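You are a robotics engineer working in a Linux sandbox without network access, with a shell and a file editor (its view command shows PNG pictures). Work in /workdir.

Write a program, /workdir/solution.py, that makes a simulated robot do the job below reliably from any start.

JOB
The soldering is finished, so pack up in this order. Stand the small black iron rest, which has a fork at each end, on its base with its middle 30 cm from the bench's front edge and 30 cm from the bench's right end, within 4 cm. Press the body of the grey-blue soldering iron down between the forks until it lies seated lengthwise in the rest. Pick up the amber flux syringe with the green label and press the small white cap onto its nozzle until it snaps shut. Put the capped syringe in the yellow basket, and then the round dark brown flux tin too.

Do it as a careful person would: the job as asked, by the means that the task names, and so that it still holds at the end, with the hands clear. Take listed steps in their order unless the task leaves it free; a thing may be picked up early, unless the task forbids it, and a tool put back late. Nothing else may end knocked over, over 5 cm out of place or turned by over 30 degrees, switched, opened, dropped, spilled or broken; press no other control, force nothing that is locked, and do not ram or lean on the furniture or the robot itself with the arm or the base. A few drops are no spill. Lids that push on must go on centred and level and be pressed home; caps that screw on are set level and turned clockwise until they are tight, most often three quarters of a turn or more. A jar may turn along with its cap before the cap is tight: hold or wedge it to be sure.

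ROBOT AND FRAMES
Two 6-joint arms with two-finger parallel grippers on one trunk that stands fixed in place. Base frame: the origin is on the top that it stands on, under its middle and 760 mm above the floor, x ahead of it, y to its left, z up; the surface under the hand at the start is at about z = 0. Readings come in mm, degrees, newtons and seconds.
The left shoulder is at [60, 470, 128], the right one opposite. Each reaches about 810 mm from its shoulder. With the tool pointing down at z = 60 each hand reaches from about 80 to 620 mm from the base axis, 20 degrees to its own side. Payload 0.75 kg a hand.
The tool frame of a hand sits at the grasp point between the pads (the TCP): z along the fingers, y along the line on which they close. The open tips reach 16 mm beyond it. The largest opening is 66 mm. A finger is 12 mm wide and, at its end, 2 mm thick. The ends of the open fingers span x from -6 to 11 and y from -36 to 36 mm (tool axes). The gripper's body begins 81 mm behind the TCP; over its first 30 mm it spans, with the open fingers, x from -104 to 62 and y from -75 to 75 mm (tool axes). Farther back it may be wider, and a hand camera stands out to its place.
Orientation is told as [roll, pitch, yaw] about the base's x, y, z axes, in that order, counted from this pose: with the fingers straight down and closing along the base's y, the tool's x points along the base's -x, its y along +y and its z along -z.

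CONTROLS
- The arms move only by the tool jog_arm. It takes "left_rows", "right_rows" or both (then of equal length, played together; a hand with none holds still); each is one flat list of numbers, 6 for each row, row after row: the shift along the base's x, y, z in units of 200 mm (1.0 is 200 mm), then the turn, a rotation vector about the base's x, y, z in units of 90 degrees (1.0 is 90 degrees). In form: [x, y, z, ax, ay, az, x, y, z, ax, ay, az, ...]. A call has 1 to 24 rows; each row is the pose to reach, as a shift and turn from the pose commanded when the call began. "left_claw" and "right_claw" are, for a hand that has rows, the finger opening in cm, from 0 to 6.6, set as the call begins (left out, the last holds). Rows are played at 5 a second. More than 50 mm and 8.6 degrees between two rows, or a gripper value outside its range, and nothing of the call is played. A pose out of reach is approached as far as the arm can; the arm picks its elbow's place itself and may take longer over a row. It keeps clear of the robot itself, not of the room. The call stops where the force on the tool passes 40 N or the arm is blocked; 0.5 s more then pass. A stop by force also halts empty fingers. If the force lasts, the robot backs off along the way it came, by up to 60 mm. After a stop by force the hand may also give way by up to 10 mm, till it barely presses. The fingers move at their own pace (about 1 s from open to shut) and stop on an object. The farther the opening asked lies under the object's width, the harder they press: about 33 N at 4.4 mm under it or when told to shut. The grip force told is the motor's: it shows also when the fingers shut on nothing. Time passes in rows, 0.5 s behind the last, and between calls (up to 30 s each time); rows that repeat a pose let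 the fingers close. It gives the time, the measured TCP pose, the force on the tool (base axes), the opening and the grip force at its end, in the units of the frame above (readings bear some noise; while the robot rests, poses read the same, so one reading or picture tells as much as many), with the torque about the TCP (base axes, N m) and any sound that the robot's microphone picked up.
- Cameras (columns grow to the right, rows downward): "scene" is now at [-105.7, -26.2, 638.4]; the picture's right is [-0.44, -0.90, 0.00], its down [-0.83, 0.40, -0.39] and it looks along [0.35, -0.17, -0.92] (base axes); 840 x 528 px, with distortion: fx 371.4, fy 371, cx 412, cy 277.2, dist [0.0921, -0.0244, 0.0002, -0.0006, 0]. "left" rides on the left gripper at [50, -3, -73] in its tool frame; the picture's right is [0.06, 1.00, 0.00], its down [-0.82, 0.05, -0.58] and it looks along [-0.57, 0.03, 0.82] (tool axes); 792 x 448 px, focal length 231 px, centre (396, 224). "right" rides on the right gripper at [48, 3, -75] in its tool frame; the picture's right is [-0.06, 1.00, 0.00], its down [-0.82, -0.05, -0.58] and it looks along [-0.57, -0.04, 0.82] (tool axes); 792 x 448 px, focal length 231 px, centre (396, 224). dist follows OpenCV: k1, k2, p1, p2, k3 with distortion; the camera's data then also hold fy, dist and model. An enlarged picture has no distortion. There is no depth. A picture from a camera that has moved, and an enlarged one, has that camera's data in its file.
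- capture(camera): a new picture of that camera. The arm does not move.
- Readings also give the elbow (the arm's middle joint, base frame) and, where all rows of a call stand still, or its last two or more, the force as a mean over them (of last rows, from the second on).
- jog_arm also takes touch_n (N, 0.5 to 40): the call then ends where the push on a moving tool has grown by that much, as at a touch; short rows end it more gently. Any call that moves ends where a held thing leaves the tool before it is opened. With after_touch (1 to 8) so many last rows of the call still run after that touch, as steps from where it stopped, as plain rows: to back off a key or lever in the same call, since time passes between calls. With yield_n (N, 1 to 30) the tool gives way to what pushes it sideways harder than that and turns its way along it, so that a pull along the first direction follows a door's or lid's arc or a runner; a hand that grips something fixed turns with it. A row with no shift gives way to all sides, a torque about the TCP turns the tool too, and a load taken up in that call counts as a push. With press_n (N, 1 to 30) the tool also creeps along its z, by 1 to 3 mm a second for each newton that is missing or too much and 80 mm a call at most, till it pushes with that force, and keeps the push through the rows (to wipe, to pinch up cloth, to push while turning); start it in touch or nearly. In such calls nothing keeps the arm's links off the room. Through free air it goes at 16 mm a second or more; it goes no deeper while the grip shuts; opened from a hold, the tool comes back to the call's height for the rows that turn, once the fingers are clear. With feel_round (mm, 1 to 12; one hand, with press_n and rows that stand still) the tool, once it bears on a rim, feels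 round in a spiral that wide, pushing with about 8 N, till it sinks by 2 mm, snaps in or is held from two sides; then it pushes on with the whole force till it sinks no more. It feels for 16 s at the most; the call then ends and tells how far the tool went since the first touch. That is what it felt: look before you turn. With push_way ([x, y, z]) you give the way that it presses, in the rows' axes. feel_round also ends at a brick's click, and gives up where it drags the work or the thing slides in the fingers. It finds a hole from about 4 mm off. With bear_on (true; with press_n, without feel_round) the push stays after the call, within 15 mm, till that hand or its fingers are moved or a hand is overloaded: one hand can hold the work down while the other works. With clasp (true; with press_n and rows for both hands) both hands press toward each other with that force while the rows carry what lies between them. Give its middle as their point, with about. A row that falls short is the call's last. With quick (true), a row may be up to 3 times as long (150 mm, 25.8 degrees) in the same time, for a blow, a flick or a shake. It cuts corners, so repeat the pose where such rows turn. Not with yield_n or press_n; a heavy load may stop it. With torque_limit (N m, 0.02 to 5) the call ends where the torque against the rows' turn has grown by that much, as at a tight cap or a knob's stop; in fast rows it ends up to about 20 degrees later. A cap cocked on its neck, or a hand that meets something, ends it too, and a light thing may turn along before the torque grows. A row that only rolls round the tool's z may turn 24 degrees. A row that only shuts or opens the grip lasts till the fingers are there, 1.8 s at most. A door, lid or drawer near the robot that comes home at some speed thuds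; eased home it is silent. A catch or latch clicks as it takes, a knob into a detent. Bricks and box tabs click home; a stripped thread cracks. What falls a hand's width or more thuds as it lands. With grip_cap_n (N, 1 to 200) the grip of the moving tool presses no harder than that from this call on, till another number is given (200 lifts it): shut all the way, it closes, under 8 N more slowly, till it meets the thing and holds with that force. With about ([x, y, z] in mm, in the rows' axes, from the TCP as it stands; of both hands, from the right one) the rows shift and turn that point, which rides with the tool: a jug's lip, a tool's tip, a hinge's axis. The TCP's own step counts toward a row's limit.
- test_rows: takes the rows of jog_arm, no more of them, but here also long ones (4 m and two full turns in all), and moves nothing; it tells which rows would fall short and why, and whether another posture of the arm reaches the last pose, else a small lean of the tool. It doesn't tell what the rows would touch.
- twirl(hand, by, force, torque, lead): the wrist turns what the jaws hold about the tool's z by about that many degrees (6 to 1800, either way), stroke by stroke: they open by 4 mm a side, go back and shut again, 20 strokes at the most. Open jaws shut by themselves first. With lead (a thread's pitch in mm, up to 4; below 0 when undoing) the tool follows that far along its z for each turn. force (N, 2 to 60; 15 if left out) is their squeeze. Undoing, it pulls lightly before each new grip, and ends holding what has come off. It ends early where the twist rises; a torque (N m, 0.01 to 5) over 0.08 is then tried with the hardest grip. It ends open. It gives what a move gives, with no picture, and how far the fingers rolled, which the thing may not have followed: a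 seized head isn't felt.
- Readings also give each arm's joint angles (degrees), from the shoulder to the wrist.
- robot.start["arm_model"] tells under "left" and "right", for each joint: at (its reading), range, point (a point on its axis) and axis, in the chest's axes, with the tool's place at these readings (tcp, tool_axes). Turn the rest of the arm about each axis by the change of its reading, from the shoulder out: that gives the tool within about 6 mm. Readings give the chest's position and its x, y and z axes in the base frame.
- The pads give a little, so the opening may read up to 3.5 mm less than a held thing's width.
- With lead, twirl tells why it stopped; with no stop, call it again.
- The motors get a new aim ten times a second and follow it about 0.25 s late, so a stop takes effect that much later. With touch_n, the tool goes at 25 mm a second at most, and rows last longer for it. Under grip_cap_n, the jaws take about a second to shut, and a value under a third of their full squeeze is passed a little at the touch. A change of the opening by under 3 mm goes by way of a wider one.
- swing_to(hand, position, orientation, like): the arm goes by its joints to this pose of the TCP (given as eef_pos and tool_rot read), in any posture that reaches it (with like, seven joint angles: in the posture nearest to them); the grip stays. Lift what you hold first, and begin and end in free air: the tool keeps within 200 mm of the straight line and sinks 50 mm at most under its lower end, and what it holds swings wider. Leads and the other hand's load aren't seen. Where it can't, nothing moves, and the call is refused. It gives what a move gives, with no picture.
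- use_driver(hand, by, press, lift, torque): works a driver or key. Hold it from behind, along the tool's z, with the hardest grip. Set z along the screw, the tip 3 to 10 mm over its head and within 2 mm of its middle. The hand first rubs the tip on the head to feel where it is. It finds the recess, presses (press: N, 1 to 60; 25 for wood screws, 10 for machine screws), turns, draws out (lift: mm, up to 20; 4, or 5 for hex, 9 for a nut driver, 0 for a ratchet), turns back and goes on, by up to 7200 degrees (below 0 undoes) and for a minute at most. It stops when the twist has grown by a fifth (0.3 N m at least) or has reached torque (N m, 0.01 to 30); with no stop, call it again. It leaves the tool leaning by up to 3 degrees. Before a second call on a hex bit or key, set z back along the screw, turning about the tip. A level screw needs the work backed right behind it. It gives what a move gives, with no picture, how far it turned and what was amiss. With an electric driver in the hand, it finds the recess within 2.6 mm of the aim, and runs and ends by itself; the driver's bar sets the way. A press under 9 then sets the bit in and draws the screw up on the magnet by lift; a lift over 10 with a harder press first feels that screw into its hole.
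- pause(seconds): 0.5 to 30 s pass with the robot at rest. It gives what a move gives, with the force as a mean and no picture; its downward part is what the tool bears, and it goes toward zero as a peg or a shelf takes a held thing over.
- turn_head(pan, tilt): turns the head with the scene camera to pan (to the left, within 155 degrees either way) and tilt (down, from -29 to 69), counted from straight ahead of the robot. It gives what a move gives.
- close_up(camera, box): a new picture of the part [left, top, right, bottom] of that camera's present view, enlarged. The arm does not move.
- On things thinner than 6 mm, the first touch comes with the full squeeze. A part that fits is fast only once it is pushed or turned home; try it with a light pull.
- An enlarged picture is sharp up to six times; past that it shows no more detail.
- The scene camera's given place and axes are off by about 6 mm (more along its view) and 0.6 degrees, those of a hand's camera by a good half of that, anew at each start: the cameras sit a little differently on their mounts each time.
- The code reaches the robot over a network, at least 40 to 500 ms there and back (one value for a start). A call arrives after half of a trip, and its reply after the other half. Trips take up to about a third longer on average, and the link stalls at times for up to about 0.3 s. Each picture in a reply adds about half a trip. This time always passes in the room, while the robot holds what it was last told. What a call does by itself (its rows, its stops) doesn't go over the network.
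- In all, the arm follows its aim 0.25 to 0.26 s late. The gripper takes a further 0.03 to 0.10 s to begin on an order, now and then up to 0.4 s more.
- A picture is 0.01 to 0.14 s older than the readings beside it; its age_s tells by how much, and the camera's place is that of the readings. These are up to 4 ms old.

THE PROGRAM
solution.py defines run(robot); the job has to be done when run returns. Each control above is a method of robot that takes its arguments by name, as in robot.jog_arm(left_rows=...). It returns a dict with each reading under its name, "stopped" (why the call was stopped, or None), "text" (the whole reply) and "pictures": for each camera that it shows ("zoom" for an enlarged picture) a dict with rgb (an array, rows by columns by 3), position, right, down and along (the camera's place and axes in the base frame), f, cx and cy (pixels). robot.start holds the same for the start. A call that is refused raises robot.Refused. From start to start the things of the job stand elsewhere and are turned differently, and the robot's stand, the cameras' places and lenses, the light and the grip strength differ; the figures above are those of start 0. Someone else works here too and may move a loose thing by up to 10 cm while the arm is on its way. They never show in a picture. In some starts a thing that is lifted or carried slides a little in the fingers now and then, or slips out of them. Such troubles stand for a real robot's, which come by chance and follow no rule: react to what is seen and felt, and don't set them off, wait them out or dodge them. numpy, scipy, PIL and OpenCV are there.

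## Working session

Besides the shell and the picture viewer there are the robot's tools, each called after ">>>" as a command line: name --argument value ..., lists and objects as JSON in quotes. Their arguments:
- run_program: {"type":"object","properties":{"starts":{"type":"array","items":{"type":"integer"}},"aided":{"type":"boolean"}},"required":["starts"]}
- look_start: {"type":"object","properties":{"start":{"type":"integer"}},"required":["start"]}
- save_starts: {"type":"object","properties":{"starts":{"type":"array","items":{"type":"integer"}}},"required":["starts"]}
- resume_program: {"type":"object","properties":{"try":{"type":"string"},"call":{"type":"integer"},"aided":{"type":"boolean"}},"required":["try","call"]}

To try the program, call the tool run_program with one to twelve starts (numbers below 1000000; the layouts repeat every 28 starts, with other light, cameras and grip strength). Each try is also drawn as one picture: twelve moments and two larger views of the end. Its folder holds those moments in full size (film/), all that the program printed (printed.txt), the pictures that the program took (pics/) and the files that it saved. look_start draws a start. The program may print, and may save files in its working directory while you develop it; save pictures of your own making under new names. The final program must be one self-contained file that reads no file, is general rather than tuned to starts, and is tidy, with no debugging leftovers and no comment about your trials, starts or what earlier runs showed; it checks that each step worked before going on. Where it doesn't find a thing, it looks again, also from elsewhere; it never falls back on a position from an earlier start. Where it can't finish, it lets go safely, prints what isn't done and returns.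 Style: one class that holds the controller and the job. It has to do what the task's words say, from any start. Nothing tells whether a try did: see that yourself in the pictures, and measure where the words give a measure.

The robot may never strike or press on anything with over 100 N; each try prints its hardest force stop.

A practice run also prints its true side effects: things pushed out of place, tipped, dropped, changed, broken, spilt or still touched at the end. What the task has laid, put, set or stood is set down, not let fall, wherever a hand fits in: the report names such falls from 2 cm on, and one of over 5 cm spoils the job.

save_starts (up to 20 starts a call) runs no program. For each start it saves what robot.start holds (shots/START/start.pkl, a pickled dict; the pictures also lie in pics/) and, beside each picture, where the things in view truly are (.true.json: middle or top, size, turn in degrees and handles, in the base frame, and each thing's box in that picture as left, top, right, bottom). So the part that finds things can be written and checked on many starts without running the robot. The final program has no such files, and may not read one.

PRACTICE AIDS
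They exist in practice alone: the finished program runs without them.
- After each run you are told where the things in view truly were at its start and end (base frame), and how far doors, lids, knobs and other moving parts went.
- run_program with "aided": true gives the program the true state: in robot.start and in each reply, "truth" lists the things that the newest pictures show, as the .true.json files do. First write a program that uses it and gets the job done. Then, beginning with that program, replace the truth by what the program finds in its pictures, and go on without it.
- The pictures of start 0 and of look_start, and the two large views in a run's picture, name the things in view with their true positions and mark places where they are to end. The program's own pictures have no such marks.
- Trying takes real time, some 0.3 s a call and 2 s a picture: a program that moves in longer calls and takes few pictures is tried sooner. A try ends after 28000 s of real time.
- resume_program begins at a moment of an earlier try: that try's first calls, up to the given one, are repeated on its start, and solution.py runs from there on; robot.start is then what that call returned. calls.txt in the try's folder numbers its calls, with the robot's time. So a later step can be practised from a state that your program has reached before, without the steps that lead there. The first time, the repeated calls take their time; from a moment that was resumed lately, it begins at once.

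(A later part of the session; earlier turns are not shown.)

```bash
cd /workdir && cat src/p2*.py src/p3*.py
```

```text
    # ------------------------------------------------------------------ pictures

    def make_view(self, camera, picture):
        """A picture with its lens and with its camera's pose, as told and as corrected."""
        told = self.frame(picture['position'])
        told[:3, :3] = Rotation.from_matrix(np.column_stack([picture[k] for k in ('right', 'down', 'along')])).as_matrix()
        return self.corrected({'camera': camera, 'rgb': np.asarray(picture['rgb'], np.float32), 'told': told,
                               'focal': np.array([picture['f'], picture.get('fy', picture['f'])]),
                               'centre': np.array([picture['cx'], picture['cy']]) - 0.5, 'dist': picture.get('dist')})

    def corrected(self, view):
        """Bring the pose of a camera's newest view up to date with the calibration."""
        camera = view['camera']
        view['pose'] = view['told'] @ self.mount[camera]
        if camera in SIDE:
            view['pose'] = self.correction(camera, self.arm_error[camera]) @ view['pose']
        return view

    def capture(self, camera):
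        return self.make_view(camera, self.call('capture', camera=camera)['pictures'][camera])

    def close_up(self, view, point, radius):
        """An enlarged picture of the ball round a point, by the camera that has just taken the view."""
        middle = self.project(view, point)
        half = max(radius * view['focal'][0] / self.apply(inv(view['pose']), point)[2], view['rgb'].shape[0] / 12)
        size = view['rgb'].shape[1::-1]
        middle = np.clip(middle, 0, size)
        box = np.clip([middle - half, middle + half], 0, size).round().astype(int).ravel().tolist()
        return self.make_view(view['camera'], self.call('close_up', camera=view['camera'], box=box)['pictures']['zoom'])

    def look_round(self, pan, tilt):
        if norm(np.subtract(self.state['head pan, tilt'], (pan, tilt))) > 1:
            self.call('turn_head', pan=pan, tilt=tilt)
        return self.capture('scene')

    def project(self, view, points):
        local = self.apply(inv(view['pose']), points)
        flat = local[..., :2] / np.maximum(local[..., 2:], 1)
        if view['dist'] is not None:
            k1, k2, p1, p2, k3 = view['dist']
            square = np.minimum((flat ** 2).sum(-1, keepdims=True), 3)
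            flat = (flat * (1 + square * (k1 + square * (k2 + square * k3)) + 2 * (flat @ (p2, p1))[..., None])
                    + square * (p2, p1))
        return flat * view['focal'] + view['centre']

    @staticmethod
    def within(view, pixels):
        return ((pixels > 2) & (pixels < np.subtract(view['rgb'].shape[1::-1], 3))).all(-1)

    @staticmethod
    def sample(image, pixels):
        return cv2.remap(image, pixels.astype(np.float32), None, cv2.INTER_LINEAR, borderMode=cv2.BORDER_REPLICATE)

    @staticmethod
    def blur(image, sigma):
        return cv2.GaussianBlur(np.asarray(image, np.float32), (0, 0), sigma)

    @staticmethod
    def tones(rgb):
        """Brightness, warmth and greenness, on a logarithmic scale."""
        red, green, blue = np.moveaxis(np.log(rgb + 10), -1, 0)
        return np.stack([(red + green + blue) / 3, red - blue, green - (red + blue) / 2], -1)

    def from_above(self, view, cells, screens=()):
        """The view's colours at a grid of points, and which of them it shows beside the screening things."""
        pixels = self.project(view, cells)
        free = np.ones(view['rgb'].shape[:2], np.uint8)
        for pose, parts in screens:
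            for part in parts:
                points = self.apply(pose, part['points'])
                if self.apply(inv(view['pose']), points)[:, 2].min() > 1:
                    cv2.fillConvexPoly(free, cv2.convexHull(self.project(view, points).astype(np.int32)), 0)
        free = cv2.erode(free, np.ones((9, 9)))
        return self.sample(view['rgb'], pixels), self.within(view, pixels) & (self.sample(free, pixels) > 0)

    @staticmethod
    def window(point, radius):
        """The slices of the map that lie round a point."""
        middle = np.round(point[:2] - MAP_CORNER).astype(int)
        return tuple(slice(np.clip(m - radius, 0, size - 1), max(m + radius, 1)) for m, size in zip(middle, MAP_SIZE))

    # ------------------------------------------------------------------ calibration on the wood grain

    def usual_tones(self, rgb, mask):
        return np.median(self.tones(self.blur(rgb, 1.2))[mask], axis=0) if mask.any() else 0

    def grain_of(self, view, cells, likely):
        """The wood's pattern at a grid of points on the bench, and where it is seen; 'likely' marks mostly wood."""
        rgb, shown = self.from_above(view, cells, self.scenery())
        tones = self.tones(self.blur(rgb, 1.2)) - self.usual_tones(rgb, likely & shown)
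        usual, tolerance = COLOURS['wood']
        wood = shown & (abs(tones - usual) < tolerance).all(-1)
        wood = cv2.erode(cv2.medianBlur(wood.astype(np.uint8), 5), np.ones((5, 5)))

        def smooth(image, sigma):
            return self.blur(image * wood, sigma) / (self.blur(wood, sigma) + 1e-4)

        pattern = tones[..., 0] - smooth(tones[..., 0], 6)
        return (wood * pattern / np.sqrt(smooth(pattern ** 2, 8) + 2e-5)).astype(np.float32), wood > 0

    @staticmethod
    def match_grain(cells, pattern, reference, shared, reach, stride):
        """Patches of one pattern: their places, their places in the other, and how sure each axis is."""
        half, found = 17, []
        cover = cv2.blur(shared.astype(np.float32), (2 * half + 1, 2 * half + 1))
        edge = half + reach
        for i, j in product(*(range(edge, size - edge, stride) for size in shared.shape)):
            if cover[i, j] < 0.7:
                continue
            scores = cv2.matchTemplate(reference[i - edge:i + edge + 1, j - edge:j + edge + 1],
                                       pattern[i - half:i + half + 1, j - half:j + half + 1], cv2.TM_CCORR_NORMED)
            _, best, _, (b, a) = cv2.minMaxLoc(scores)
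            if best > 0.5 and 0 < a < 2 * reach and 0 < b < 2 * reach:
                before, after = scores[(a - 1, a), (b, b - 1)], scores[(a + 1, a), (b, b + 1)]
                sharpness = 2 * best - before - after + 1e-6
                shift = np.subtract((a, b), reach) + (after - before) / (2 * sharpness)
                found.append([cells[i, j], cells[i, j] + (*shift, 0), (*np.sqrt(sharpness * 10), 0)])
        return np.reshape(found, (-1, 3, 3)).transpose(1, 0, 2)

    @staticmethod
    def on_bench(pose, rays):
        """Where rays, given in the frame of a camera with this pose, meet the bench."""
        rays = rays @ pose[:3, :3].T
        return pose[:3, 3] - rays * pose[2, 3] / rays[:, 2:]

    def calibrate_head(self):
        """Find the head camera's mount that makes its views of the bench agree, and map the grain."""
        views = [self.look_round(*head) for head in SURVEY_VIEWS]
        beside_mast = (abs(self.cells[..., 0] - 30) < 70) & (abs(abs(self.cells[..., 1]) - 200) < 120)
        mount = np.zeros(6)

        def disagreement(guess):
            poses = [view['told'] @ self.frame(guess[:3], guess[3:]) for view in views]
            gaps = [((self.on_bench(pose, rays) - self.on_bench(poses[-1], others)) * weights).ravel()
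                    for pose, (rays, others, weights) in zip(poses, pairs)]
            return np.concatenate([*gaps, guess / (25, 25, 40, 3, 3, 3)])

        for reach, scales in ((36, (8, 2, 0.5)), (5, (0.2,)), (0, ())):
            for view in views:
                view['pose'] = view['told'] @ self.frame(mount[:3], mount[3:])
            patterns, woods = zip(*(self.grain_of(view, self.cells, beside_mast) for view in views))
            pairs = []
            for view, pattern, wood in zip(views[:-1] if reach else (), patterns, woods):
                here, there, weights = self.match_grain(self.cells, pattern, patterns[-1], wood & woods[-1], reach, 18)
                pairs.append((self.apply(inv(view['pose']), here), self.apply(inv(views[-1]['pose']), there), weights))
            for scale in scales:
                mount = least_squares(disagreement, mount, loss='cauchy', f_scale=scale).x
        self.mount['scene'] = self.frame(mount[:3], mount[3:])
        self.wood = np.any(woods, axis=0)
        self.grain = (np.sum(patterns, axis=0) / np.maximum(np.sum(woods, axis=0), 1)).astype(np.float32)

    def register(self, view):
        """Correct an arm's model by the grain in its hand's view, as a Kalman filter; note in the view if that worked."""
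        hand = view['camera']
        known, mounted = self.arm_error[hand], view['told'] @ self.mount[hand]
        prior = np.linalg.cholesky(inv(self.arm_covariance[hand] + np.diag(0.08 * ARM_DOUBT) ** 2)).T
        window = self.window(view['pose'][:3, 3], 330)
        cells = self.cells[window]

        def gaps(error):
            return (self.on_bench(self.correction(hand, error) @ mounted, rays) - there) * weights

        def misfit(error, scale):
            off = gaps(error)
            off /= 0.3 * np.hypot(1, norm(off, axis=1, keepdims=True) / scale)
            return np.r_[off.ravel(), prior @ (error - known)]

        for reach, scales in ((14, (6, 2)) if known.any() else (40, (20, 6, 2)), (6, (1,)), (4, (0.5,))):
            pattern, wood = self.grain_of(self.corrected(view), cells, self.wood[window])
            here, there, weights = self.match_grain(cells, pattern, self.grain[window], wood & self.wood[window], reach, 13)
            rays = self.apply(inv(view['pose']), here)
            for scale in scales:
                solution = least_squares(misfit, self.arm_error[hand], args=(scale,))
                self.arm_error[hand] = solution.x
        view['placed'] = sum(norm(gaps(solution.x), axis=1) < 0.5) >= max(25, 0.6 * len(rays))
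        if view['placed']:
            self.arm_covariance[hand] = inv(solution.jac.T @ solution.jac)
        else:
            self.arm_error[hand] = known
        self.corrected(view)

    def look(self, hand):
        view = self.capture(hand)
        self.register(view)
        return view

    def calibrate_hand(self, view):
        """Find a hand camera's mount from the fingers in its view, then the arm's errors."""
        hand = view['camera']
        told = self.reading(hand)
        fingers = self.fingers(self.opening(hand))
        seen, quality = told, 0
        for spread in ((5, 5, 7, 0, 0, 0), (2, 2, 2, 0.2, 0.2, 0.2)):
            seen, quality = self.fit(fingers[:2], seen, [{**view, 'pose': view['told']}], spread, [(seen, fingers[2:])])
        if quality > 0.6:
            self.mount[hand] = inv(view['told']) @ told @ inv(seen) @ view['told']
            self.register(view)

    # ------------------------------------------------------------------ fitting outlines

    def hidden(self, eye, points, pose, part, margin):
        """Which points have a convex part, grown by margin, between them and the eye."""
        planes, local = part['planes'], inv(pose)
        start = self.apply(local, eye) @ planes[:, :3].T + planes[:, 3] - margin
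        end = self.apply(local, points) @ planes[:, :3].T + planes[:, 3] - margin
        crossing = start / np.where(start == end, 1e-9, start - end)
        enters = np.where(end <= start, crossing, 0).max(1).clip(0)
        return enters < np.where(end > start, crossing, 1).min(1).clip(None, 1)

    def outline(self, parts, pose, view, screens):
        """Points on the visible outlines of the parts, and the outlines' normals in the picture."""
        points, normals = [], []
        spacing = norm(np.ptp(np.vstack([part['points'] for part in parts]), axis=0)) ** 0.5 / 7
        for part in parts:
            corners = self.apply(pose, part['points'])
            ring = corners[cv2.convexHull(self.project(view, corners).astype(np.float32), returnPoints=False).ravel()]
            ring = np.vstack([ring, ring[0]])
            run = np.r_[0, np.cumsum(norm(np.diff(ring, axis=0), axis=1))]
            marks = np.arange(spacing / 2, run[-1], spacing)
            points.append(np.column_stack([np.interp(marks, run, column) for column in ring.T]))
            along = np.diff(self.project(view, ring), axis=0)[np.searchsorted(run, marks) - 1]
            normals.append(along[:, ::-1] * (1, -1) / (norm(along, axis=1, keepdims=True) + 1e-9))
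        points, normals = np.vstack(points), np.vstack(normals)
        visible = self.within(view, self.project(view, points))
        for place, screen, margin in [(pose, parts, -0.2), *((*screen, 0.7) for screen in screens)]:
            for part in screen:
                visible &= ~self.hidden(view['pose'][:3, 3], points, place, part, margin)
        return points[visible], normals[visible]

    def edge_profiles(self, points, normals, pose, view, reach, tolerance):
        """For each outline point: how edge-like the view is along its normal, and how a change of pose moves it."""
        scale = view['focal'][0] / np.median(self.apply(inv(view['pose']), points)[:, 2])
        step = max(0.5, 0.12 * scale)
        count = int(min(reach * scale / step, 300)) + 6
        pixels = self.project(view, points)
        lines = pixels[:, None] + normals[:, None] * step * np.arange(-count, count + 1)[:, None]
        sideways = normals[:, None, ::-1] * (2 * step, -2 * step)
        image = self.blur(view['rgb'], 1.2 * step)
        tones = self.tones(np.mean([self.sample(image, lines + k * sideways) for k in (-1, 0, 1)], axis=0))
        change = np.pad(norm((tones[:, 4:] - tones[:, :-4]) * (1, 1.25, 2.5), axis=2), ((0, 0), (2, 2)))
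        peaks = (change >= cv2.dilate(change, np.ones((1, 5)))) * change ** 3 / (change ** 3 + 0.09 ** 3)
        width = max(tolerance * scale / step, 1.8)
        profiles = np.max([np.roll(peaks, k, axis=1) * np.exp(-0.5 * (k / width) ** 2)
                           for k in range(-int(2.5 * width), int(2.5 * width) + 1)], axis=0)
        profiles[:, (0, -1)] = 0
        local = self.apply(inv(pose), points)
        slopes = [((self.project(view, self.apply(pose @ self.frame(d[:3], d[3:]), local)) - pixels) * normals).sum(1)
                  for d in np.eye(6) * 0.1]
        return profiles.astype(np.float32), np.array(slopes) / (0.1 * step)

    def fit(self, parts, pose, views, spread, screens):
        """The pose near a guess at which the parts' outlines lie on edges, and the share of them that does.

        The spread tells how far the guess may be off, as shifts and turns along the guess's own axes.
        """
        guess, spread, total, quality = pose, np.array(spread, float), np.zeros(6), 0.0
        for share, tolerance in ((1, 1.0), (0.4, 0.6), (0.15, 0.4)):
            reach = 3 + 3 * share * spread.max()
            outlines = [self.outline(parts, pose, view, screens) for view in views]
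            evidence = [self.edge_profiles(points, normals, pose, view, reach, tolerance)
                        for view, (points, normals) in zip(views, outlines) if len(points)]
            count = sum(len(profiles) for profiles, _ in evidence)
            if count < 12:
                return guess, 0.0
            mean, scatter = np.zeros(6), np.diag(spread * share)
            for _ in range(7):
                tries = mean + self.random.normal(size=(1200, len(scatter))) @ scatter
                scores = sum(self.sample(profiles, np.dstack(np.broadcast_arrays(
                    tries @ slopes + profiles.shape[1] // 2, np.arange(len(profiles))))).sum(1)
                    for profiles, slopes in evidence) / count
                best = np.argsort(0.004 * (((total + tries) / (spread + 1e-9)) ** 2).sum(1) - scores)[:40]
                mean, quality = tries[best[:5]].mean(0), scores[best[0]]
                scatter = (tries[best] - mean) / np.sqrt(len(best))
            total += mean
            pose = guess @ self.frame(total[:3], total[3:])
        return pose, float(quality)

    @staticmethod
    def best(fits):
        return max(fits, key=lambda found: found[1])

    # ------------------------------------------------------------------ finding things

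    def likeness(self, view, height, colour):
        """How much every second cell of the map, raised to a height, has a colour: from 0 to 1."""
        cells, hands = self.cells[::2, ::2], self.scenery(*self.places)
        rgb, shown = self.from_above(view, cells, hands)
        wood = self.usual_tones(rgb, self.wood[::2, ::2] & shown)
        rgb, shown = self.from_above(view, cells + (0, 0, height), hands)
        usual, tolerance = COLOURS[colour]
        off = (self.tones(self.blur(rgb, 1.2)) - wood - usual) / tolerance
        return (shown / (1 + np.square(np.square(off)).sum(-1))).astype(np.float32)

    def candidates(self, name, view):
        """Up to five poses on the bench at which the view has the colours of a thing, each with a score."""
        middle, top, radius, least, patches = LOOKS[name]
        cells = self.cells[::2, ::2]
        reach = int(max(np.hypot(high, half) for _, _, high, half in patches) / 2) + 8
        offsets = 2.0 * np.moveaxis(np.mgrid[-reach:reach + 1, -reach:reach + 1, :1], 0, -1)[:, :, 0]
        yaws = np.arange(0, 360, 360 if name in ROUND else 7.5)
        scores = np.zeros((len(yaws), *cells.shape[:2]), np.float32)
        for colour, low, high, half in patches:
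            likeness = self.likeness(view, top, colour)
            for score, yaw in zip(scores, yaws):
                x, y, _ = np.moveaxis(self.apply(self.frame(turn=(0, 0, -yaw)), offsets), -1, 0)
                beyond = norm((np.array([low - x, x - high, abs(y) - half]) + radius).clip(0), axis=0) - radius
                patch, border = abs(beyond + 7) <= 7, abs(beyond - 8) < 5
                score += cv2.filter2D(likeness, -1, patch / patch.sum() - border / border.sum()) / len(patches)
        scores *= (self.apply(inv(self.corner), cells)[..., :2] > 0).all(-1)
        if name == 'cap':
            scores *= self.blur((self.wood | self.bare)[::2, ::2], 8) > 0.3
        found = []
        for _ in range(5):
            turn, i, j = np.unravel_index(scores.argmax(), scores.shape)
            if scores[turn, i, j] > least:
                found.append((self.frame(cells[i, j] + (0, 0, middle), (0, 0, yaws[turn])), scores[turn, i, j]))
            scores[:, norm(cells - cells[i, j], axis=-1) < 1.5 * reach] = 0
        return found

    def measure(self, name, pose, view, doubt, rise=0, tilt=0):
        """Fit a thing at rest; its place and heading are known to 'doubt', its height to 'rise' and its lean to 'tilt'."""
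        spread = np.array([(doubt, doubt, rise), (tilt, tilt, 0 if name in ROUND else doubt)]) @ np.square(pose[:3, :3])
        return self.fit(self.shapes[name], pose, [view], spread.ravel(), self.scenery(name))

    def enlarge(self, view, name, pose):
        size = max(norm(part['points'], axis=1).max() for part in self.shapes[name])
        return self.close_up(view, pose[:3, 3], size + 10)

    def measure_any_way(self, name, pose, view, doubt):
        """Fit a thing as it is guessed and end for end, and a cap that has fallen also on its edge or side."""
        guesses = [pose, *(pose @ self.frame((x, 0, 0), (0, 0, 180)) for x in ((0, -12) if name == 'rest' else (0,)))]
        if name == 'cap' and name in self.dropped:
            guesses = [self.frame(pose[:3, 3], (0, 0, yaw)) @ self.frame(turn=(roll - self.rolls[name], 0, 0))
                       for roll, yaw in [(0, 0), *product((47, 90), TURNS)]]
        return self.best(self.measure(name, guess, view, doubt) for guess in guesses)

    def note_place(self, name, pose):
        """Note a thing's pose; of a lying thing, whichever side is up counts as its top."""
        roll = 90 * round(np.degrees(np.arctan2(pose[2, 1], pose[2, 2])) / 90) if abs(pose[2, 0]) < 0.8 else 0
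        self.places[name] = pose @ self.frame(turn=(-roll, 0, 0))
        self.roll_shape(name, roll)

    def accept(self, name, view, pose, quality):
        """Say if a fit is good enough; if so, note the thing's place and the view that shows it."""
        if quality > FAR_FIT[name]:
            self.note_place(name, pose)
            self.sightings[name] = view
        return quality > FAR_FIT[name]

    def spot(self, name, view):
        """Say if a new view shows a thing on the bench, and note its place."""
        fits = [(*self.measure_any_way(name, pose, view, 4), score) for pose, score in self.candidates(name, view)
                if all(self.gap(place, parts, pose[None, :3, 3]) > 2 for place, parts in self.scenery(name))]
        for pose, *_ in sorted(fits, key=lambda found: -found[1] - found[2])[:2]:
            detail = self.enlarge(view, name, pose)
            if self.accept(name, detail, *self.measure_any_way(name, pose, detail, 3)):
                return True
        return False

    def find(self, name):
        return any(self.spot(name, self.look_round(*head)) for head in SEARCH_VIEWS)

    def seek(self, name):
        """Look from the empty hands for a thing that the head has not found."""
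        for hand, x in product(SIDE, (100, 300)):
            if name not in self.places and not self.loads[hand]:
                self.travel(hand, self.pointing_down((x, -170 * SIDE[hand], 180), 180 + 60 * SIDE[hand]))
                self.spot(name, self.look(hand))
                self.park(hand)
        self.require(name in self.places, f'the {name} cannot be found')

    def confirm(self, name, pose, least):
        """Say if the head camera sees a thing at least this well at about a pose, if one is given, and note its place."""
        if pose is None:
            return False
        detail = self.enlarge(self.look_round(*SEARCH_VIEWS[0]), name, pose)
        pose, quality = self.measure(name, pose, detail, 3)
        return quality > least and self.accept(name, detail, pose, quality)

    def review(self, views):
        """Find anew any loose thing at whose place one of the views shows bare wood."""
        wood = np.max([self.blur(self.likeness(view, 8, 'wood'), 2) for view in views], axis=0)
        for name in [name for name in WIDTH if name in self.places]:
            if wood.flat[norm(self.cells[::2, ::2] - self.places[name][:3, 3], axis=-1).argmin()] > 0.7:
                self.find(name)

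    def find_corner(self):
        """The pose of the bench's front right corner, with x leading away from the front edge."""
        wood = self.cells[self.wood]
        white = self.likeness(self.look_round(*SEARCH_VIEWS[0]), 0, 'white') > 0.2
        top = self.cells[self.wood | white.repeat(2, axis=0).repeat(2, axis=1)]
        marks = np.arange(-700, 0, 3)

        def longest_edge(points, yaw):
            counts = np.histogram(points @ self.frame(turn=(0, 0, yaw))[:3, 0], marks)[0]
            rises = counts[2:] - counts[:-2]
            return rises.max(), marks[rises.argmax() + 1], yaw

        _, front, yaw = max(longest_edge(wood, yaw) for yaw in np.arange(-20, 20.1, 0.5))
        _, end, _ = longest_edge(top, yaw + 90)
        return self.frame(turn=(0, 0, yaw)) @ self.frame((front, end, 0))

    def map_basket(self, views):
        """Points on whatever all views show to lie across the basket's rim, and the area of yellow that they show."""
        level, cells = RIM_HEIGHT + 6, self.apply(inv(self.places['basket']), self.cells[::2, ::2]) * (1, 1, 0)
        beyond = self.outside(self.shapes['basket'][-1], cells + (0, 0, RIM_HEIGHT))
        pile, area = beyond < 45, 0
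        for view in views:
            rgb, shown = self.from_above(view, self.cells[::2, ::2] + (0, 0, level), self.scenery(*self.places))
            yellowness = (rgb[..., :2].min(-1) - rgb[..., 2]) * shown * (beyond < 45)
            yellow = yellowness >= 0.5 * np.percentile(yellowness[beyond < 1], 90)
            bench = (self.likeness(view, level, 'wood') + self.likeness(view, level, 'white') > 0.4) & (beyond > 1)
            blocked = ~yellow & ~bench & shown & (beyond < 45)
            labels = cv2.connectedComponents(blocked.astype(np.uint8))[1]
            large = blocked & (np.bincount(labels.ravel())[labels] > 60)
            pile &= ~shown | (cv2.morphologyEx(large.astype(np.uint8), cv2.MORPH_CLOSE, np.ones((5, 5))) > 0)
            area += 4 * yellow[beyond < 1].sum()
        broad = cv2.morphologyEx(pile.astype(np.uint8), cv2.MORPH_OPEN, np.ones((15, 15))) > 0
        layers = ((pile, RIM_HEIGHT), (pile, (RIM_HEIGHT + PILE_HEIGHT) / 2), (broad, PILE_HEIGHT))
        return np.vstack([cells[mask] + (0, 0, height) for mask, height in layers]), area

    def find_stowed_syringe(self, views):
        """The syringe's pose in the basket, near where it was left: it is bluer than the basket, and redder but for its label."""
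        basket, marks = self.places['basket'], np.outer(np.arange(-40, 55, 7.2), (1, 0, 0))
        reds = np.select([abs(marks[:, 0] - 3) < 18, abs(marks[:, 0]) < 36], [-1, 1])
        feet = np.array(list(product(range(-88, 89, 4), range(-32, 33, 4), [12])))
        leans = [self.frame(turn=(0, 0, yaw)) @ self.frame(turn=(0, -rise, 0)) @ self.frame((43, 0, 0))
                 for yaw, rise in product(range(0, 360, 6), range(0, 73, 6))]
        hues = [np.log((rgb[..., ::2] + 10) / (rgb[..., 1:2] + 10)) for rgb in (self.blur(view['rgb'], 2.5) for view in views)]

        def hues_at(points):
            return np.array([self.sample(hue, self.project(view, self.apply(basket, points))) for hue, view in zip(hues, views)])

        def best_foot(lean):
            points = feet[:, None] + self.apply(lean, marks)
            seen = (hues_at(points) - yellow).clip((-0.25, 0), (0.25, 0.6)).sum(0)
            possible = (self.outside(self.shapes['hollow'][0], points[:, -1]) < 0) & (abs(feet[:, 0] + lean[0, 3] - left_at) < 50)
            scores = possible * (seen[..., 0] @ reds + 0.4 * seen[..., 1].sum(1))
            return basket @ self.frame(feet[scores.argmax()]) @ lean, scores.max()

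        left_at = self.stowed['syringe'][0, 3]
        yellow = np.median(hues_at(feet[None, abs(feet[:, 0] - left_at) < 50]), axis=2, keepdims=True)
        guesses = sorted(map(best_foot, leans), key=lambda found: -found[1])[:40]
        screens = [(basket, self.shapes['long walls'])]
        pose, _ = self.best(self.fit(self.shapes['syringe'], guess, views, (2, 2, 2, 0, 3, 3), screens) for guess, _ in guesses)
        return inv(basket) @ pose

    def map_bare(self):
        """The cells of the bench that hold nothing, or just the things of the job."""
        view = self.look_round(*SEARCH_VIEWS[0])
        things = [(pose, self.shapes[name]) for name, pose in self.places.items() if name in WIDTH]
        covered = self.from_above(view, self.cells)[1] & ~self.from_above(view, self.cells, things)[1]
        bare = cv2.morphologyEx((self.wood | covered).astype(np.uint8), cv2.MORPH_CLOSE, np.ones((15, 15)))
        return bare * (self.apply(inv(self.corner), self.cells)[..., :2] > 20).all(-1)

    def spots(self, radius, near):
        """Points with that much bare bench round them, those near a pose first."""
        spots = self.cells[::25, ::25][cv2.distanceTransform(self.bare, cv2.DIST_L2, 3)[::25, ::25] > radius]
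        return spots[norm(spots - near[:3, 3], axis=1).argsort()]
```

```bash
cd /workdir && cat src/p4*.py src/p5*.py
```

```text
    # ------------------------------------------------------------------ planning

    def obstacles(self, *skip):
        """Points on all but the things and hands to skip."""
        items = self.scenery(*skip)
        for hand in (hand for hand in SIDE if hand not in skip):
            items += zip(self.links(hand, self.solve(hand, self.pose(hand))), (self.shapes['forearm'], self.shapes['wrist']))
        return np.vstack([self.apply(self.places['basket'], self.pile), *(self.apply(pose, self.skin(parts)) for pose, parts in items)])

    def hand_shape(self, opening, loads):
        held = [{**part, 'held': True} for name, pose in loads.items() for part in self.moved(pose, self.shapes[name])]
        return [*self.fingers(opening), *self.shapes['wrist'], *held]

    def lowest(self, pose, parts):
        return min(self.apply(pose, part['points'])[:, 2].min() for part in parts)

    def clearance(self, hand, pose, parts, obstacles):
        """The room that a forearm and its hand have at a pose; a fence keeps them before the mast and off the arms' bases."""
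        if any(norm(self.step_to(pose, barred)) < 12 for barred in self.barred):
            return 0
        elbow = self.links(hand, self.solve(hand, pose))[0]
        return min(self.lowest(pose, self.shapes['wrist']), self.gap(pose, parts, obstacles),
                   self.gap(pose, [part for part in parts if 'held' not in part], self.fence),
                   *(self.gap(elbow, self.shapes['forearm'], points) for points in (obstacles, self.fence)))

    def easiest(self, options, least=0.1):
        """The choice that leaves joints and hands the most room, early ones preferred; None if none has the least share.

        Each option is a choice and its stations; a station is what clearance() takes.
        """
        best = None
        for choice, stations in options:
            ease = 1
            for hand, pose, *_ in stations:
                if ease > least:
                    ease = min(ease, self.joint_room(hand, pose))
            for station in stations:
                if ease > least:
                    ease = min(ease, self.clearance(*station) / SAFE_GAP)
            if ease > least:
                best, least = choice, ease + 0.1
            if least >= 1:
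                break
        return best

    def nearest_first(self, options):
        """Options in the order of how high their first two stations are, and how far joints and loads have to move."""
        poses = {hand: self.pose(hand) for hand in SIDE}
        joints = {hand: self.solve(hand, poses[hand]) for hand in SIDE}

        def effort(hand, pose, *_):
            carried = len(self.loads[hand]) * norm(pose[:3, 3] - poses[hand][:3, 3])
            return norm(self.solve(hand, pose) - joints[hand]) + pose[2, 3] + 0.5 * carried

        return sorted(options, key=lambda option: sum(effort(*station) for station in option[1][:2]))

    @staticmethod
    def eased(count):
        """Shares of a way that takes 'count' steps at full pace, with a gentle start and end."""
        paces = np.convolve(np.ones(int(count) + 1), (1, 1, 1, 0.3))
        return np.cumsum(paces) / paces.sum()

    def arc(self, hand, start, end):
        """Poses close together on the way from one set of joint angles to another."""
        poses = [self.links(hand, joints)[1] for joints in np.linspace(start, end, 11)]
        steps = np.array([self.step_to(*pair) for pair in zip(poses, poses[1:])])
        count = 10 * max(norm(steps[:, :3], axis=1).max() / 28, norm(steps[:, 3:], axis=1).max() / 6.5)
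        return [self.links(hand, start + share * (end - start))[1] for share in self.eased(count)]

    def detours(self, hand, start, end):
        """Ways between two poses, as sets of joint angles: lifted, drawn inward or through chance points; short and low first."""
        low, high = np.array([JOINT_LOW + 3, JOINT_HIGH - 3]) + self.arm_error[hand][:6]

        def way(lift, pull):
            corners = []
            for pose in (start, end):
                inward = (SHOULDER[hand] - pose[:3, 3])[:2]
                rise = max(0, min(start[2, 3], end[2, 3]) + lift - pose[2, 3])
                corners.append(self.solve(hand, self.frame((*inward * pull / norm(inward), rise)) @ pose).clip(low, high))
            return np.array([self.solve(hand, start), *corners, self.solve(hand, end)])

        def bent(joints):
            joints = np.insert(joints, 2, self.random.uniform(joints[1:3].min(0), joints[1:3].max(0)), axis=0)
            for corner, size in zip(joints[1:4], self.random.uniform((0, 0.7, 0), 1)):
                pose = self.stepped(self.links(hand, corner)[1], size * self.random.normal(0, (35, 35, 15, 10, 10, 15)))
                corner[:] = self.solve(hand, pose).clip(low, high)
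            return joints

        def effort(joints):
            joints = np.linspace(joints[:-1], joints[1:], 4, axis=1).reshape(-1, 6)
            tips = np.array([self.links(hand, angles)[1][:3, 3] for angles in joints])
            return norm(np.diff(np.hstack([tips, joints]), axis=0), axis=1).sum() + 3 * tips[:, 2].max()

        ways = [way(lift, pull) for lift, pull in product(range(0, 251, 25), (0, 50, 100, 160))]
        yield from ways[:12:4]
        for count in (10, 20, 40):
            yield from sorted(ways + [bent(joints) for joints in ways[4:32] * count], key=effort)

    def route(self, hand, end, parts):
        """The first clear way to a pose, as legs of poses; it may come close to things only near its ends."""
        start, obstacles = self.pose(hand), self.obstacles(hand)

        def room(pose):
            return min(self.clearance(hand, pose, parts, obstacles), self.lowest(pose, parts))

        def spare(pose):
            return room(pose) - min(1.3 * SAFE_GAP, *(gap - 2 + 0.15 * norm(pose[:3, 3] - point) for point, gap in ends))

        ends, best, best_spare = [(pose[:3, 3], room(pose)) for pose in (start, end)], None, -SAFE_GAP
        for way in self.detours(hand, start, end):
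            legs = [self.arc(hand, *pair) for pair in zip(way, way[1:]) if not np.allclose(*pair, atol=0.05)]
            least = 0
            for pose in (pose for leg in legs for pose in leg):
                if least > best_spare:
                    least = min(least, spare(pose))
            if least > best_spare:
                best, best_spare = legs, least + 3
            if best_spare >= 0:
                break
        if best is None:
            self.barred.append(end)
        self.require(best is not None, f'the {hand} hand has no clear way')
        return best

    # ------------------------------------------------------------------ moving

    def rows(self, hand, start, aims):
        """The argument that commands a hand from one set of joint angles through others."""
        first, *ends = (self.links(hand, joints)[1] @ self.frame(-TCP_TO_TIPS) for joints in (start, *aims))
        return {f'{hand}_rows': np.ravel([self.step_to(first, end) / ROW_UNITS for end in ends]).tolist()}

    def in_reach(self, hand, pose):
        """Say if the robot's own checks allow a hand to go to a pose close by."""
        return 'every row is in reach' in self.robot.test_rows(**self.rows(hand, self.joints(hand), [self.motors(hand, pose)]))['text']

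    def drive(self, hand, aims, **options):
        """Command sets of joint angles that lie close together, and wait for the arm."""
        last = self.joints(hand) + self.lead[hand]
        for batch in (aims[first:first + 21] for first in range(0, len(aims), 21)):
            stopped = self.call('jog_arm', **self.rows(hand, last, [*batch, batch[-1], batch[-1]]), **options)['stopped']
            last = self.joints(hand) if stopped else batch[-1]
            self.lead[hand] = last - self.joints(hand)
            self.require(not stopped, f'the {hand} arm was {stopped}')
            self.require(not self.slipped(hand), f'the load of the {hand} hand has slipped')

    @staticmethod
    def dead_band(joints):
        """The least and the greatest lead of each joint's command at which friction holds the joint still."""
        shoulder, forearm = np.radians(np.cumsum(joints[1:3]))
        reach = (UPPER_ARM @ (np.cos(shoulder), 0, np.sin(shoulder)) + FOREARM * np.sin(forearm)) / 1000
        sag = np.array([0, 1.25 - 4.3 * reach, 0.1 - 1.4 * reach, 0, 0, 0])
        friction = np.array([0.1, 0.25 + 1.9 * reach, 0.42, 0.22, 0.26, 0.05])
        return sag - friction, sag + friction

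    def follow(self, hand, poses):
        """Move through poses that lie close together, leading each joint by its sag and friction."""
        path = np.array([self.motors(hand, pose) for pose in (self.pose(hand), *poses)])
        path += self.joints(hand) - path[0]
        leads = [np.clip(self.lead[hand], *self.dead_band(path[0]))]
        for before, joints in zip(path, path[1:]):
            leads.append(np.clip(leads[-1] + np.clip(12 * (joints - before), -1.3, 1.3), *self.dead_band(joints)))
        self.lead[hand] = leads[0]
        self.drive(hand, path[1:] + leads[1:])
        self.lead[hand] = np.where(np.ptp(path, axis=0) > 0.5, leads[-1], self.lead[hand])

    def slide(self, hand, end, stride=10):
        """Move straight to a pose."""
        start = self.pose(hand)
        step = self.step_to(start, end)
        count = max(norm(step[:3]) / stride, norm(step[3:]) / 4)
        self.follow(hand, [self.stepped(start, share * step) for share in self.eased(count)])

    def settle(self, hand, pose, tolerance=1.0):
        """Move straight to a pose, and make up for what the soft joints leave undone unless the hand bears on something."""
        for _ in range(4):
            error = self.step_to(self.pose(hand), pose)
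            if norm(error[:3] / tolerance) < 1 and norm(error[3:]) < 2:
                return
            self.slide(hand, pose)
            arrived = norm(self.step_to(self.pose(hand), pose)[:3]) < 13
            if not arrived:
                self.barred.append(pose)
            self.require(arrived, f'the {hand} hand is held up')
            if norm(self.state[f'{hand}_wrist_force']) > 20:
                self.ease_off(hand)
                return

    def push_lead(self, hand, force):
        """How far the commands have to lead the joints for a hand to press straight down with this many newtons."""
        joints = self.joints(hand)
        heights = np.array([self.links(hand, joints + turn)[1][2, 3] for turn in np.eye(7, 6) * 0.1])
        return force * (heights[-1] - heights[:-1]) / np.radians(0.1) / 1000 / STIFFNESS

    def ease_off(self, hand):
        joints = self.joints(hand)
        self.drive(hand, joints + np.linspace(self.lead[hand], np.mean(self.dead_band(joints), axis=0), 4)[1:])

    def press(self, hand, force):
        """Press straight down on what the hand or its load touches, and ease off."""
        start = self.joints(hand) + self.lead[hand]
        self.drive(hand, np.linspace(start, start + self.push_lead(hand, force), 6)[1:])
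        self.ease_off(hand)

    def feel(self, hand, force, **options):
        """Let the hand creep down till it presses with this force, and ease off."""
        if self.call('jog_arm', **{f'{hand}_rows': [0] * 36}, press_n=force, **options)['stopped']:
            self.lead[hand] = np.zeros(6)
        else:
            self.lead[hand] = self.push_lead(hand, force)
            self.ease_off(hand)

    def travel(self, hand, pose):
        """Move by a clear way to a pose, which is where the hand returns to after any trouble close by."""
        self.retreat.pop(hand, None)
        for leg in self.route(hand, pose, self.hand_shape(self.opening(hand), self.loads[hand])):
            self.follow(hand, leg)
        self.retreat[hand] = pose

    def back_off(self, hand, pose):
        self.retreat.pop(hand, None)
        self.slide(hand, pose)

    def set_claw(self, hand, opening):
        self.drive(hand, [self.joints(hand) + self.lead[hand]], **{f'{hand}_claw': min(opening, 66) / 10})

    def park(self, hand):
        """Take a hand out of the way of the other and of the head camera; a load stays low over the bare bench."""
        pose = self.pointing_down(SHOULDER[hand] + (170, 110 * SIDE[hand], 50), 180 + 33 * SIDE[hand])
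        if self.loads[hand]:
            parts, obstacles = self.hand_shape(self.opening(hand), self.loads[hand]), self.obstacles(hand)
            spots = sorted(self.spots(25, self.pose(hand)), key=lambda spot: -min(norm(spot - SHOULDER[hand] * (1, -1, 0)), 830))
            height = CARRY - self.lowest(self.pointing_down((0, 0, 0), 0), parts)
            poses = (self.pointing_down(spot + (0, 0, height), 120 * SIDE[hand] + turn) for spot in spots for turn in TURNS[:13])
            pose = self.easiest((pose, [(hand, pose, parts, obstacles)]) for pose in poses)
            self.require(pose is not None, f'there is no room for the {hand} hand to wait')
        if norm(self.step_to(self.pose(hand), pose)) > SAFE_GAP:
            self.travel(hand, pose)

    @staticmethod
    def require(condition, trouble):
        if not condition:
            raise RuntimeError(trouble)

    # ------------------------------------------------------------------ picking up and setting down

    def grips(self, name, pitches=(0, 7, -7, 15, -15), leans=(0,), shifts=(0,), lifts=(0,)):
        """Hand poses in a thing's own frame that take it off the bench; they pitch about the line on which they close."""
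        xs, z, yaws = GRIPS[name]
        yaws = [yaw for yaw in yaws if yaw % 90 == 0 or self.rolls[name] % 180 == 0]
        return [self.pointing_down((x + shift, 0, z + lift), yaw, pitch) @ self.frame(turn=(lean, 0, 0))
                for lean, lift, pitch, shift, x, yaw in product(leans, lifts, pitches, shifts, xs, yaws)]

    def over_grip(self, name, grip, height=0):
        """The hand's pose that high over a grip on a thing, such that the open fingers stay off the bench."""
        pose, bench = self.places[name] @ grip, np.clip(self.lowest(self.places[name], self.shapes[name]), 0, 3)
        return self.raised(pose, height + max(0, bench + 1.2 - self.lowest(pose, self.fingers(OPENING[name]))))

    def stations(self, hand, name, loads, *skip):
        """A function that gives the stations of a hand that comes down to a pose to take or leave a thing."""
        obstacles, parts = self.obstacles(hand, name, *skip), self.hand_shape(OPENING[name], loads)
        return lambda pose: [(hand, self.raised(pose, height), parts, obstacles) for height in (0, HOVER)]

    def choose_grip(self, hand, name, grips, least=0.1, skip=()):
        stations = self.stations(hand, name, {}, *skip, *(each for each in SIDE if not self.loads[each]))
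        return self.easiest(((grip, stations(self.over_grip(name, grip))) for grip in grips), least)

    def measure_propped(self, name, view):
        """Fit a thing that may lie on another or on its side, by this view and the one in which it was found."""
        pose, sighting = self.places[name], self.sightings.pop(name)
        if name == 'cap':
            return self.measure_any_way(name, pose, self.enlarge(view, name, pose), 3)
        ray = (sighting['pose'] - pose)[:3, 3]
        rolls = (0, 30, -30, 60, -60, 90) if name in SPARE_SHIFTS else (0, 15, -15)
        guesses = [self.frame(ray * height / ray[2]) @ pose @ self.frame(turn=(0, pitch, 0)) @ self.frame(turn=(roll, 0, 0))
                   for height, pitch, roll in product((2, 10, 18, 26), (0, 10, -10), rolls)]
        for spread in ((3, 3, 3, 8, 4, 4), (2, 2, 2, 4, 2, 2)):
            fits = [self.fit(self.shapes[name], guess, [sighting, view], spread, self.scenery(*self.places)) for guess in guesses]
            guesses = [pose for pose, _ in sorted(fits, key=lambda found: -found[1])[:5]]
        return self.fit(self.shapes[name], guesses[0], [view], np.ones(6), self.scenery(name))

    def remeasure(self, name, view):
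        """Measure a thing from close by, and make sure that it is still there; if the cap is not, it may have tumbled."""
        pose, quality = self.measure(name, self.places[name], view, 3, 1 if view['placed'] and name != 'rest' else 3, 0.3)
        if name in self.sightings and name in WIDTH and (quality < NEAR_FIT[name] + 0.1 or name in self.dropped):
            propped, better = self.measure_propped(name, view)
            pose, quality = self.best([(pose, quality), (propped, better + (0.05 if name in self.dropped else -0.05))])
        if name == 'cap' and quality <= NEAR_FIT[name]:
            self.dropped.add(name)
        self.require(quality > NEAR_FIT[name], f'the {name} is not where it was')
        self.sightings.pop(name, None)
        self.note_place(name, pose)

    def measure_load(self, name, view):
        """Measure how a thing lies in the hand that took the view, where it may have slid or pivoted; say if that worked."""
        hand = view['camera']
        pose, parts, screens = self.pose(hand), self.moved(self.loads[hand][name], self.shapes[name]), self.scenery(name)
        spread, slips = (3, 1.5, 2, 2, 4, 2), product((0, -7, 7), (0, 4), (0, -15, 15))
        if name == 'cap':
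            spread, slips = (2, 1.5, 1, 0, 0, 0), [(0, 0, 0)]
        fits = [self.fit(parts, pose @ self.frame((x, 0, z), (0, turn, 0)), [view], spread, screens) for x, z, turn in slips]
        slid, better = self.best(fits)
        seen, quality = self.best([fits[0], (slid, better - 0.1)])
        if quality > 0.35:
            self.loads[hand][name] = inv(pose) @ seen @ self.loads[hand][name]
        return quality > 0.35

    def check_load(self, name, view):
        self.require(self.measure_load(name, view), f'the {name} is not in the hand as it was')

    def grasp(self, hand, width):
        """Shut the fingers; unless they meet something of about this width, open them again."""
        opening = self.opening(hand)
        self.set_claw(hand, 0)
        self.gripped[hand] = width
        holding = abs(self.opening(hand) - width) < 5.5
        if not holding:
            self.set_claw(hand, opening)
        self.require(holding, f'the {hand} hand missed its grip')

    def approach(self, hand, name, grip, height):
        """Bring a hand that high over a grip, with an idle hand out of its way, and measure the thing from there."""
        for other in SIDE:
            if other != hand and not self.loads[other]:
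                self.park(other)
        self.set_claw(hand, OPENING[name])
        self.travel(hand, self.over_grip(name, grip, height))
        self.remeasure(name, self.look(hand))

    def pick(self, hand, name, grip):
        self.approach(hand, name, grip, HOVER)
        self.settle(hand, self.over_grip(name, grip, CARRY), 2.5)
        self.remeasure(name, self.look(hand))
        self.settle(hand, self.over_grip(name, grip), (2, 2, 0.9))
        self.grasp(hand, WIDTH[name])
        self.loads[hand][name] = inv(self.pose(hand)) @ self.places.pop(name)
        self.dropped.discard(name)
        self.slide(hand, self.raised(self.pose(hand), CARRY))
        if name == 'iron':
            self.roll_shape(name, 90 * (self.opening(hand) < IRON_HEIGHT + 0.7) - self.rolls[name])
        view = self.look(hand)
        self.check_load(name, view)
        self.review([view, self.look_round(*SEARCH_VIEWS[0])])

    def aim(self, hand, name, goal, height=0):
        """The pose at which a hand holds its load that high over a goal."""
        return self.raised(goal, height) @ inv(self.loads[hand][name])

    def set_down(self, hand, name, goal):
        """Carry a load to a pose on the bench and let it touch there; by feel, if it is not seen how it lies in the hand."""
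        self.travel(hand, self.aim(hand, name, goal, CARRY))
        if self.measure_load(name, self.look(hand)):
            self.settle(hand, self.aim(hand, name, goal, 8), 3)
            self.slide(hand, self.aim(hand, name, goal, -1), 4)
            self.press(hand, 2)
        else:
            self.feel(hand, 2, push_way=[0, 0, -1])

    def let_go(self, hand, name, sink=0):
        """Open the hand, lift it off its load, which has that far to sink, and see that the load stays."""
        self.places[name] = self.raised(self.held(hand, name), -sink)
        self.loads[hand].clear()
        self.set_claw(hand, OPENING[name])
        self.back_off(hand, self.raised(self.pose(hand), HOVER))
        self.remeasure(name, self.look(hand))

    def lay_aside(self, hand, taker='right', grips=()):
        """Lay what a hand holds on a free spot near by, where the taker can use one of the grips, if any are given."""
        for name in list(self.loads[hand]):
            own, takers = self.stations(hand, name, self.loads[hand]), self.stations(taker, name, {}, hand)
            heading = self.heading(self.pointing_down((0, 0, 0), self.heading(self.pose(hand))) @ self.loads[hand][name])
            sink = 0 if name == 'cap' else 2
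            goals = (self.frame(spot + (0, 0, LOOKS[name][0] + sink + 1), (0, 0, heading + turn))
                     for spot in self.spots(50, self.pose(hand)) for turn in TURNS[:13])
            goal = self.easiest((goal, own(self.aim(hand, name, goal)) + further)
                                for goal in goals for further in [takers(goal @ grip) for grip in grips] or [[]])
            self.require(goal is not None, f'there is no room to lay the {name} down')
            self.set_down(hand, name, goal)
            self.let_go(hand, name, sink)
            self.park(hand)

    def take(self, hand, name, grips):
        self.make_handy(hand, name, grips)
        grip = self.choose_grip(hand, name, grips)
        self.require(grip is not None, f'there is no way to take the {name}')
        self.pick(hand, name, grip)

    def spare_grip(self, name):
        """A free hand and a grip with which it can move a thing, at worst brushing the job's other things; or None."""
        for skip, hand in product(((), WIDTH), (hand for hand in SIDE if not self.loads[hand])):
            leans = (0,) if name in ROUND else (0, 12, -12, 18, -18, 24, -24)
            grips = self.grips(name, (0, 15, -15, 30, -30), leans, (0, *SPARE_SHIFTS.get(name, ())), (0, 4))
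            grip = self.choose_grip(hand, name, grips, 0.2, skip)
            if grip is not None:
                return hand, name, grip
        return None

    def make_handy(self, taker, name, grips):
        """Find a thing, and see from well above how it lies if it fell; move it if the taker has too little room for the grips."""
        self.seek(name)
        if name in self.dropped and name in self.sightings and (spare := self.spare_grip(name)):
            self.approach(*spare, HOVER + CARRY)
        if self.choose_grip(taker, name, grips, 0.4) is None and (spare := self.spare_grip(name)):
            self.pick(*spare)
            self.lay_aside(spare[0], taker, [grip for grip in grips if np.isclose(grip[2, 2], grips[0][2, 2])])

    def hand_over(self, name, grips, width):
        """Pass a thing from the right hand to the left, which takes it across that width with one of the grips."""
        giver, laden = self.hand_shape(OPENING[name], {}), self.hand_shape(OPENING[name], self.loads['right'])
        taker, obstacles, pairs = self.hand_shape(width + PLAY, {}), self.obstacles(*SIDE), []
        for grip in grips:
            other = self.loads['right'][name] @ grip
            if self.gap(other, taker, self.skin(giver)) > SAFE_GAP / 2:
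                between = np.eye(4)
                between[:3, :3] = Rotation.align_vectors([(0, 0, 1), other[:3, 2]], [(1, 0, 1), (-1, 0, 1)])[0].as_matrix()
                pairs.append((grip, inv(between), inv(between) @ other))

        def options():
            for height, spot, yaw in product((40, 70, 100, 150), self.spots(40, self.frame((150, 0, 0)))[:150:2], range(0, 181, 20)):
                middle = self.pointing_down(spot + (0, 0, height), yaw)
                for grip, right, left in ((grip, middle @ right, middle @ left) for grip, right, left in pairs):
                    yield (grip, right), [('left', left, taker, obstacles), ('right', right, laden, obstacles),
                                          ('left', self.backed(left), taker, obstacles), ('right', self.backed(right), giver, obstacles)]

        plan = self.easiest(self.nearest_first(options()))
        self.require(plan, f'there is no room to hand the {name} over')
        grip, pose = plan
        self.set_claw('left', width + PLAY)
        self.travel('right', pose)
        self.travel('left', self.backed(self.held('right', name) @ grip))
        self.check_load(name, self.look('right'))
        self.look('left')
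        self.settle('left', self.held('right', name) @ grip, 1.5)
        self.grasp('left', width)
        self.loads['left'][name] = inv(grip)
        self.loads['right'].clear()
        self.set_claw('right', OPENING[name])
        self.back_off('right', self.backed(self.pose('right')))
        self.park('right')
```

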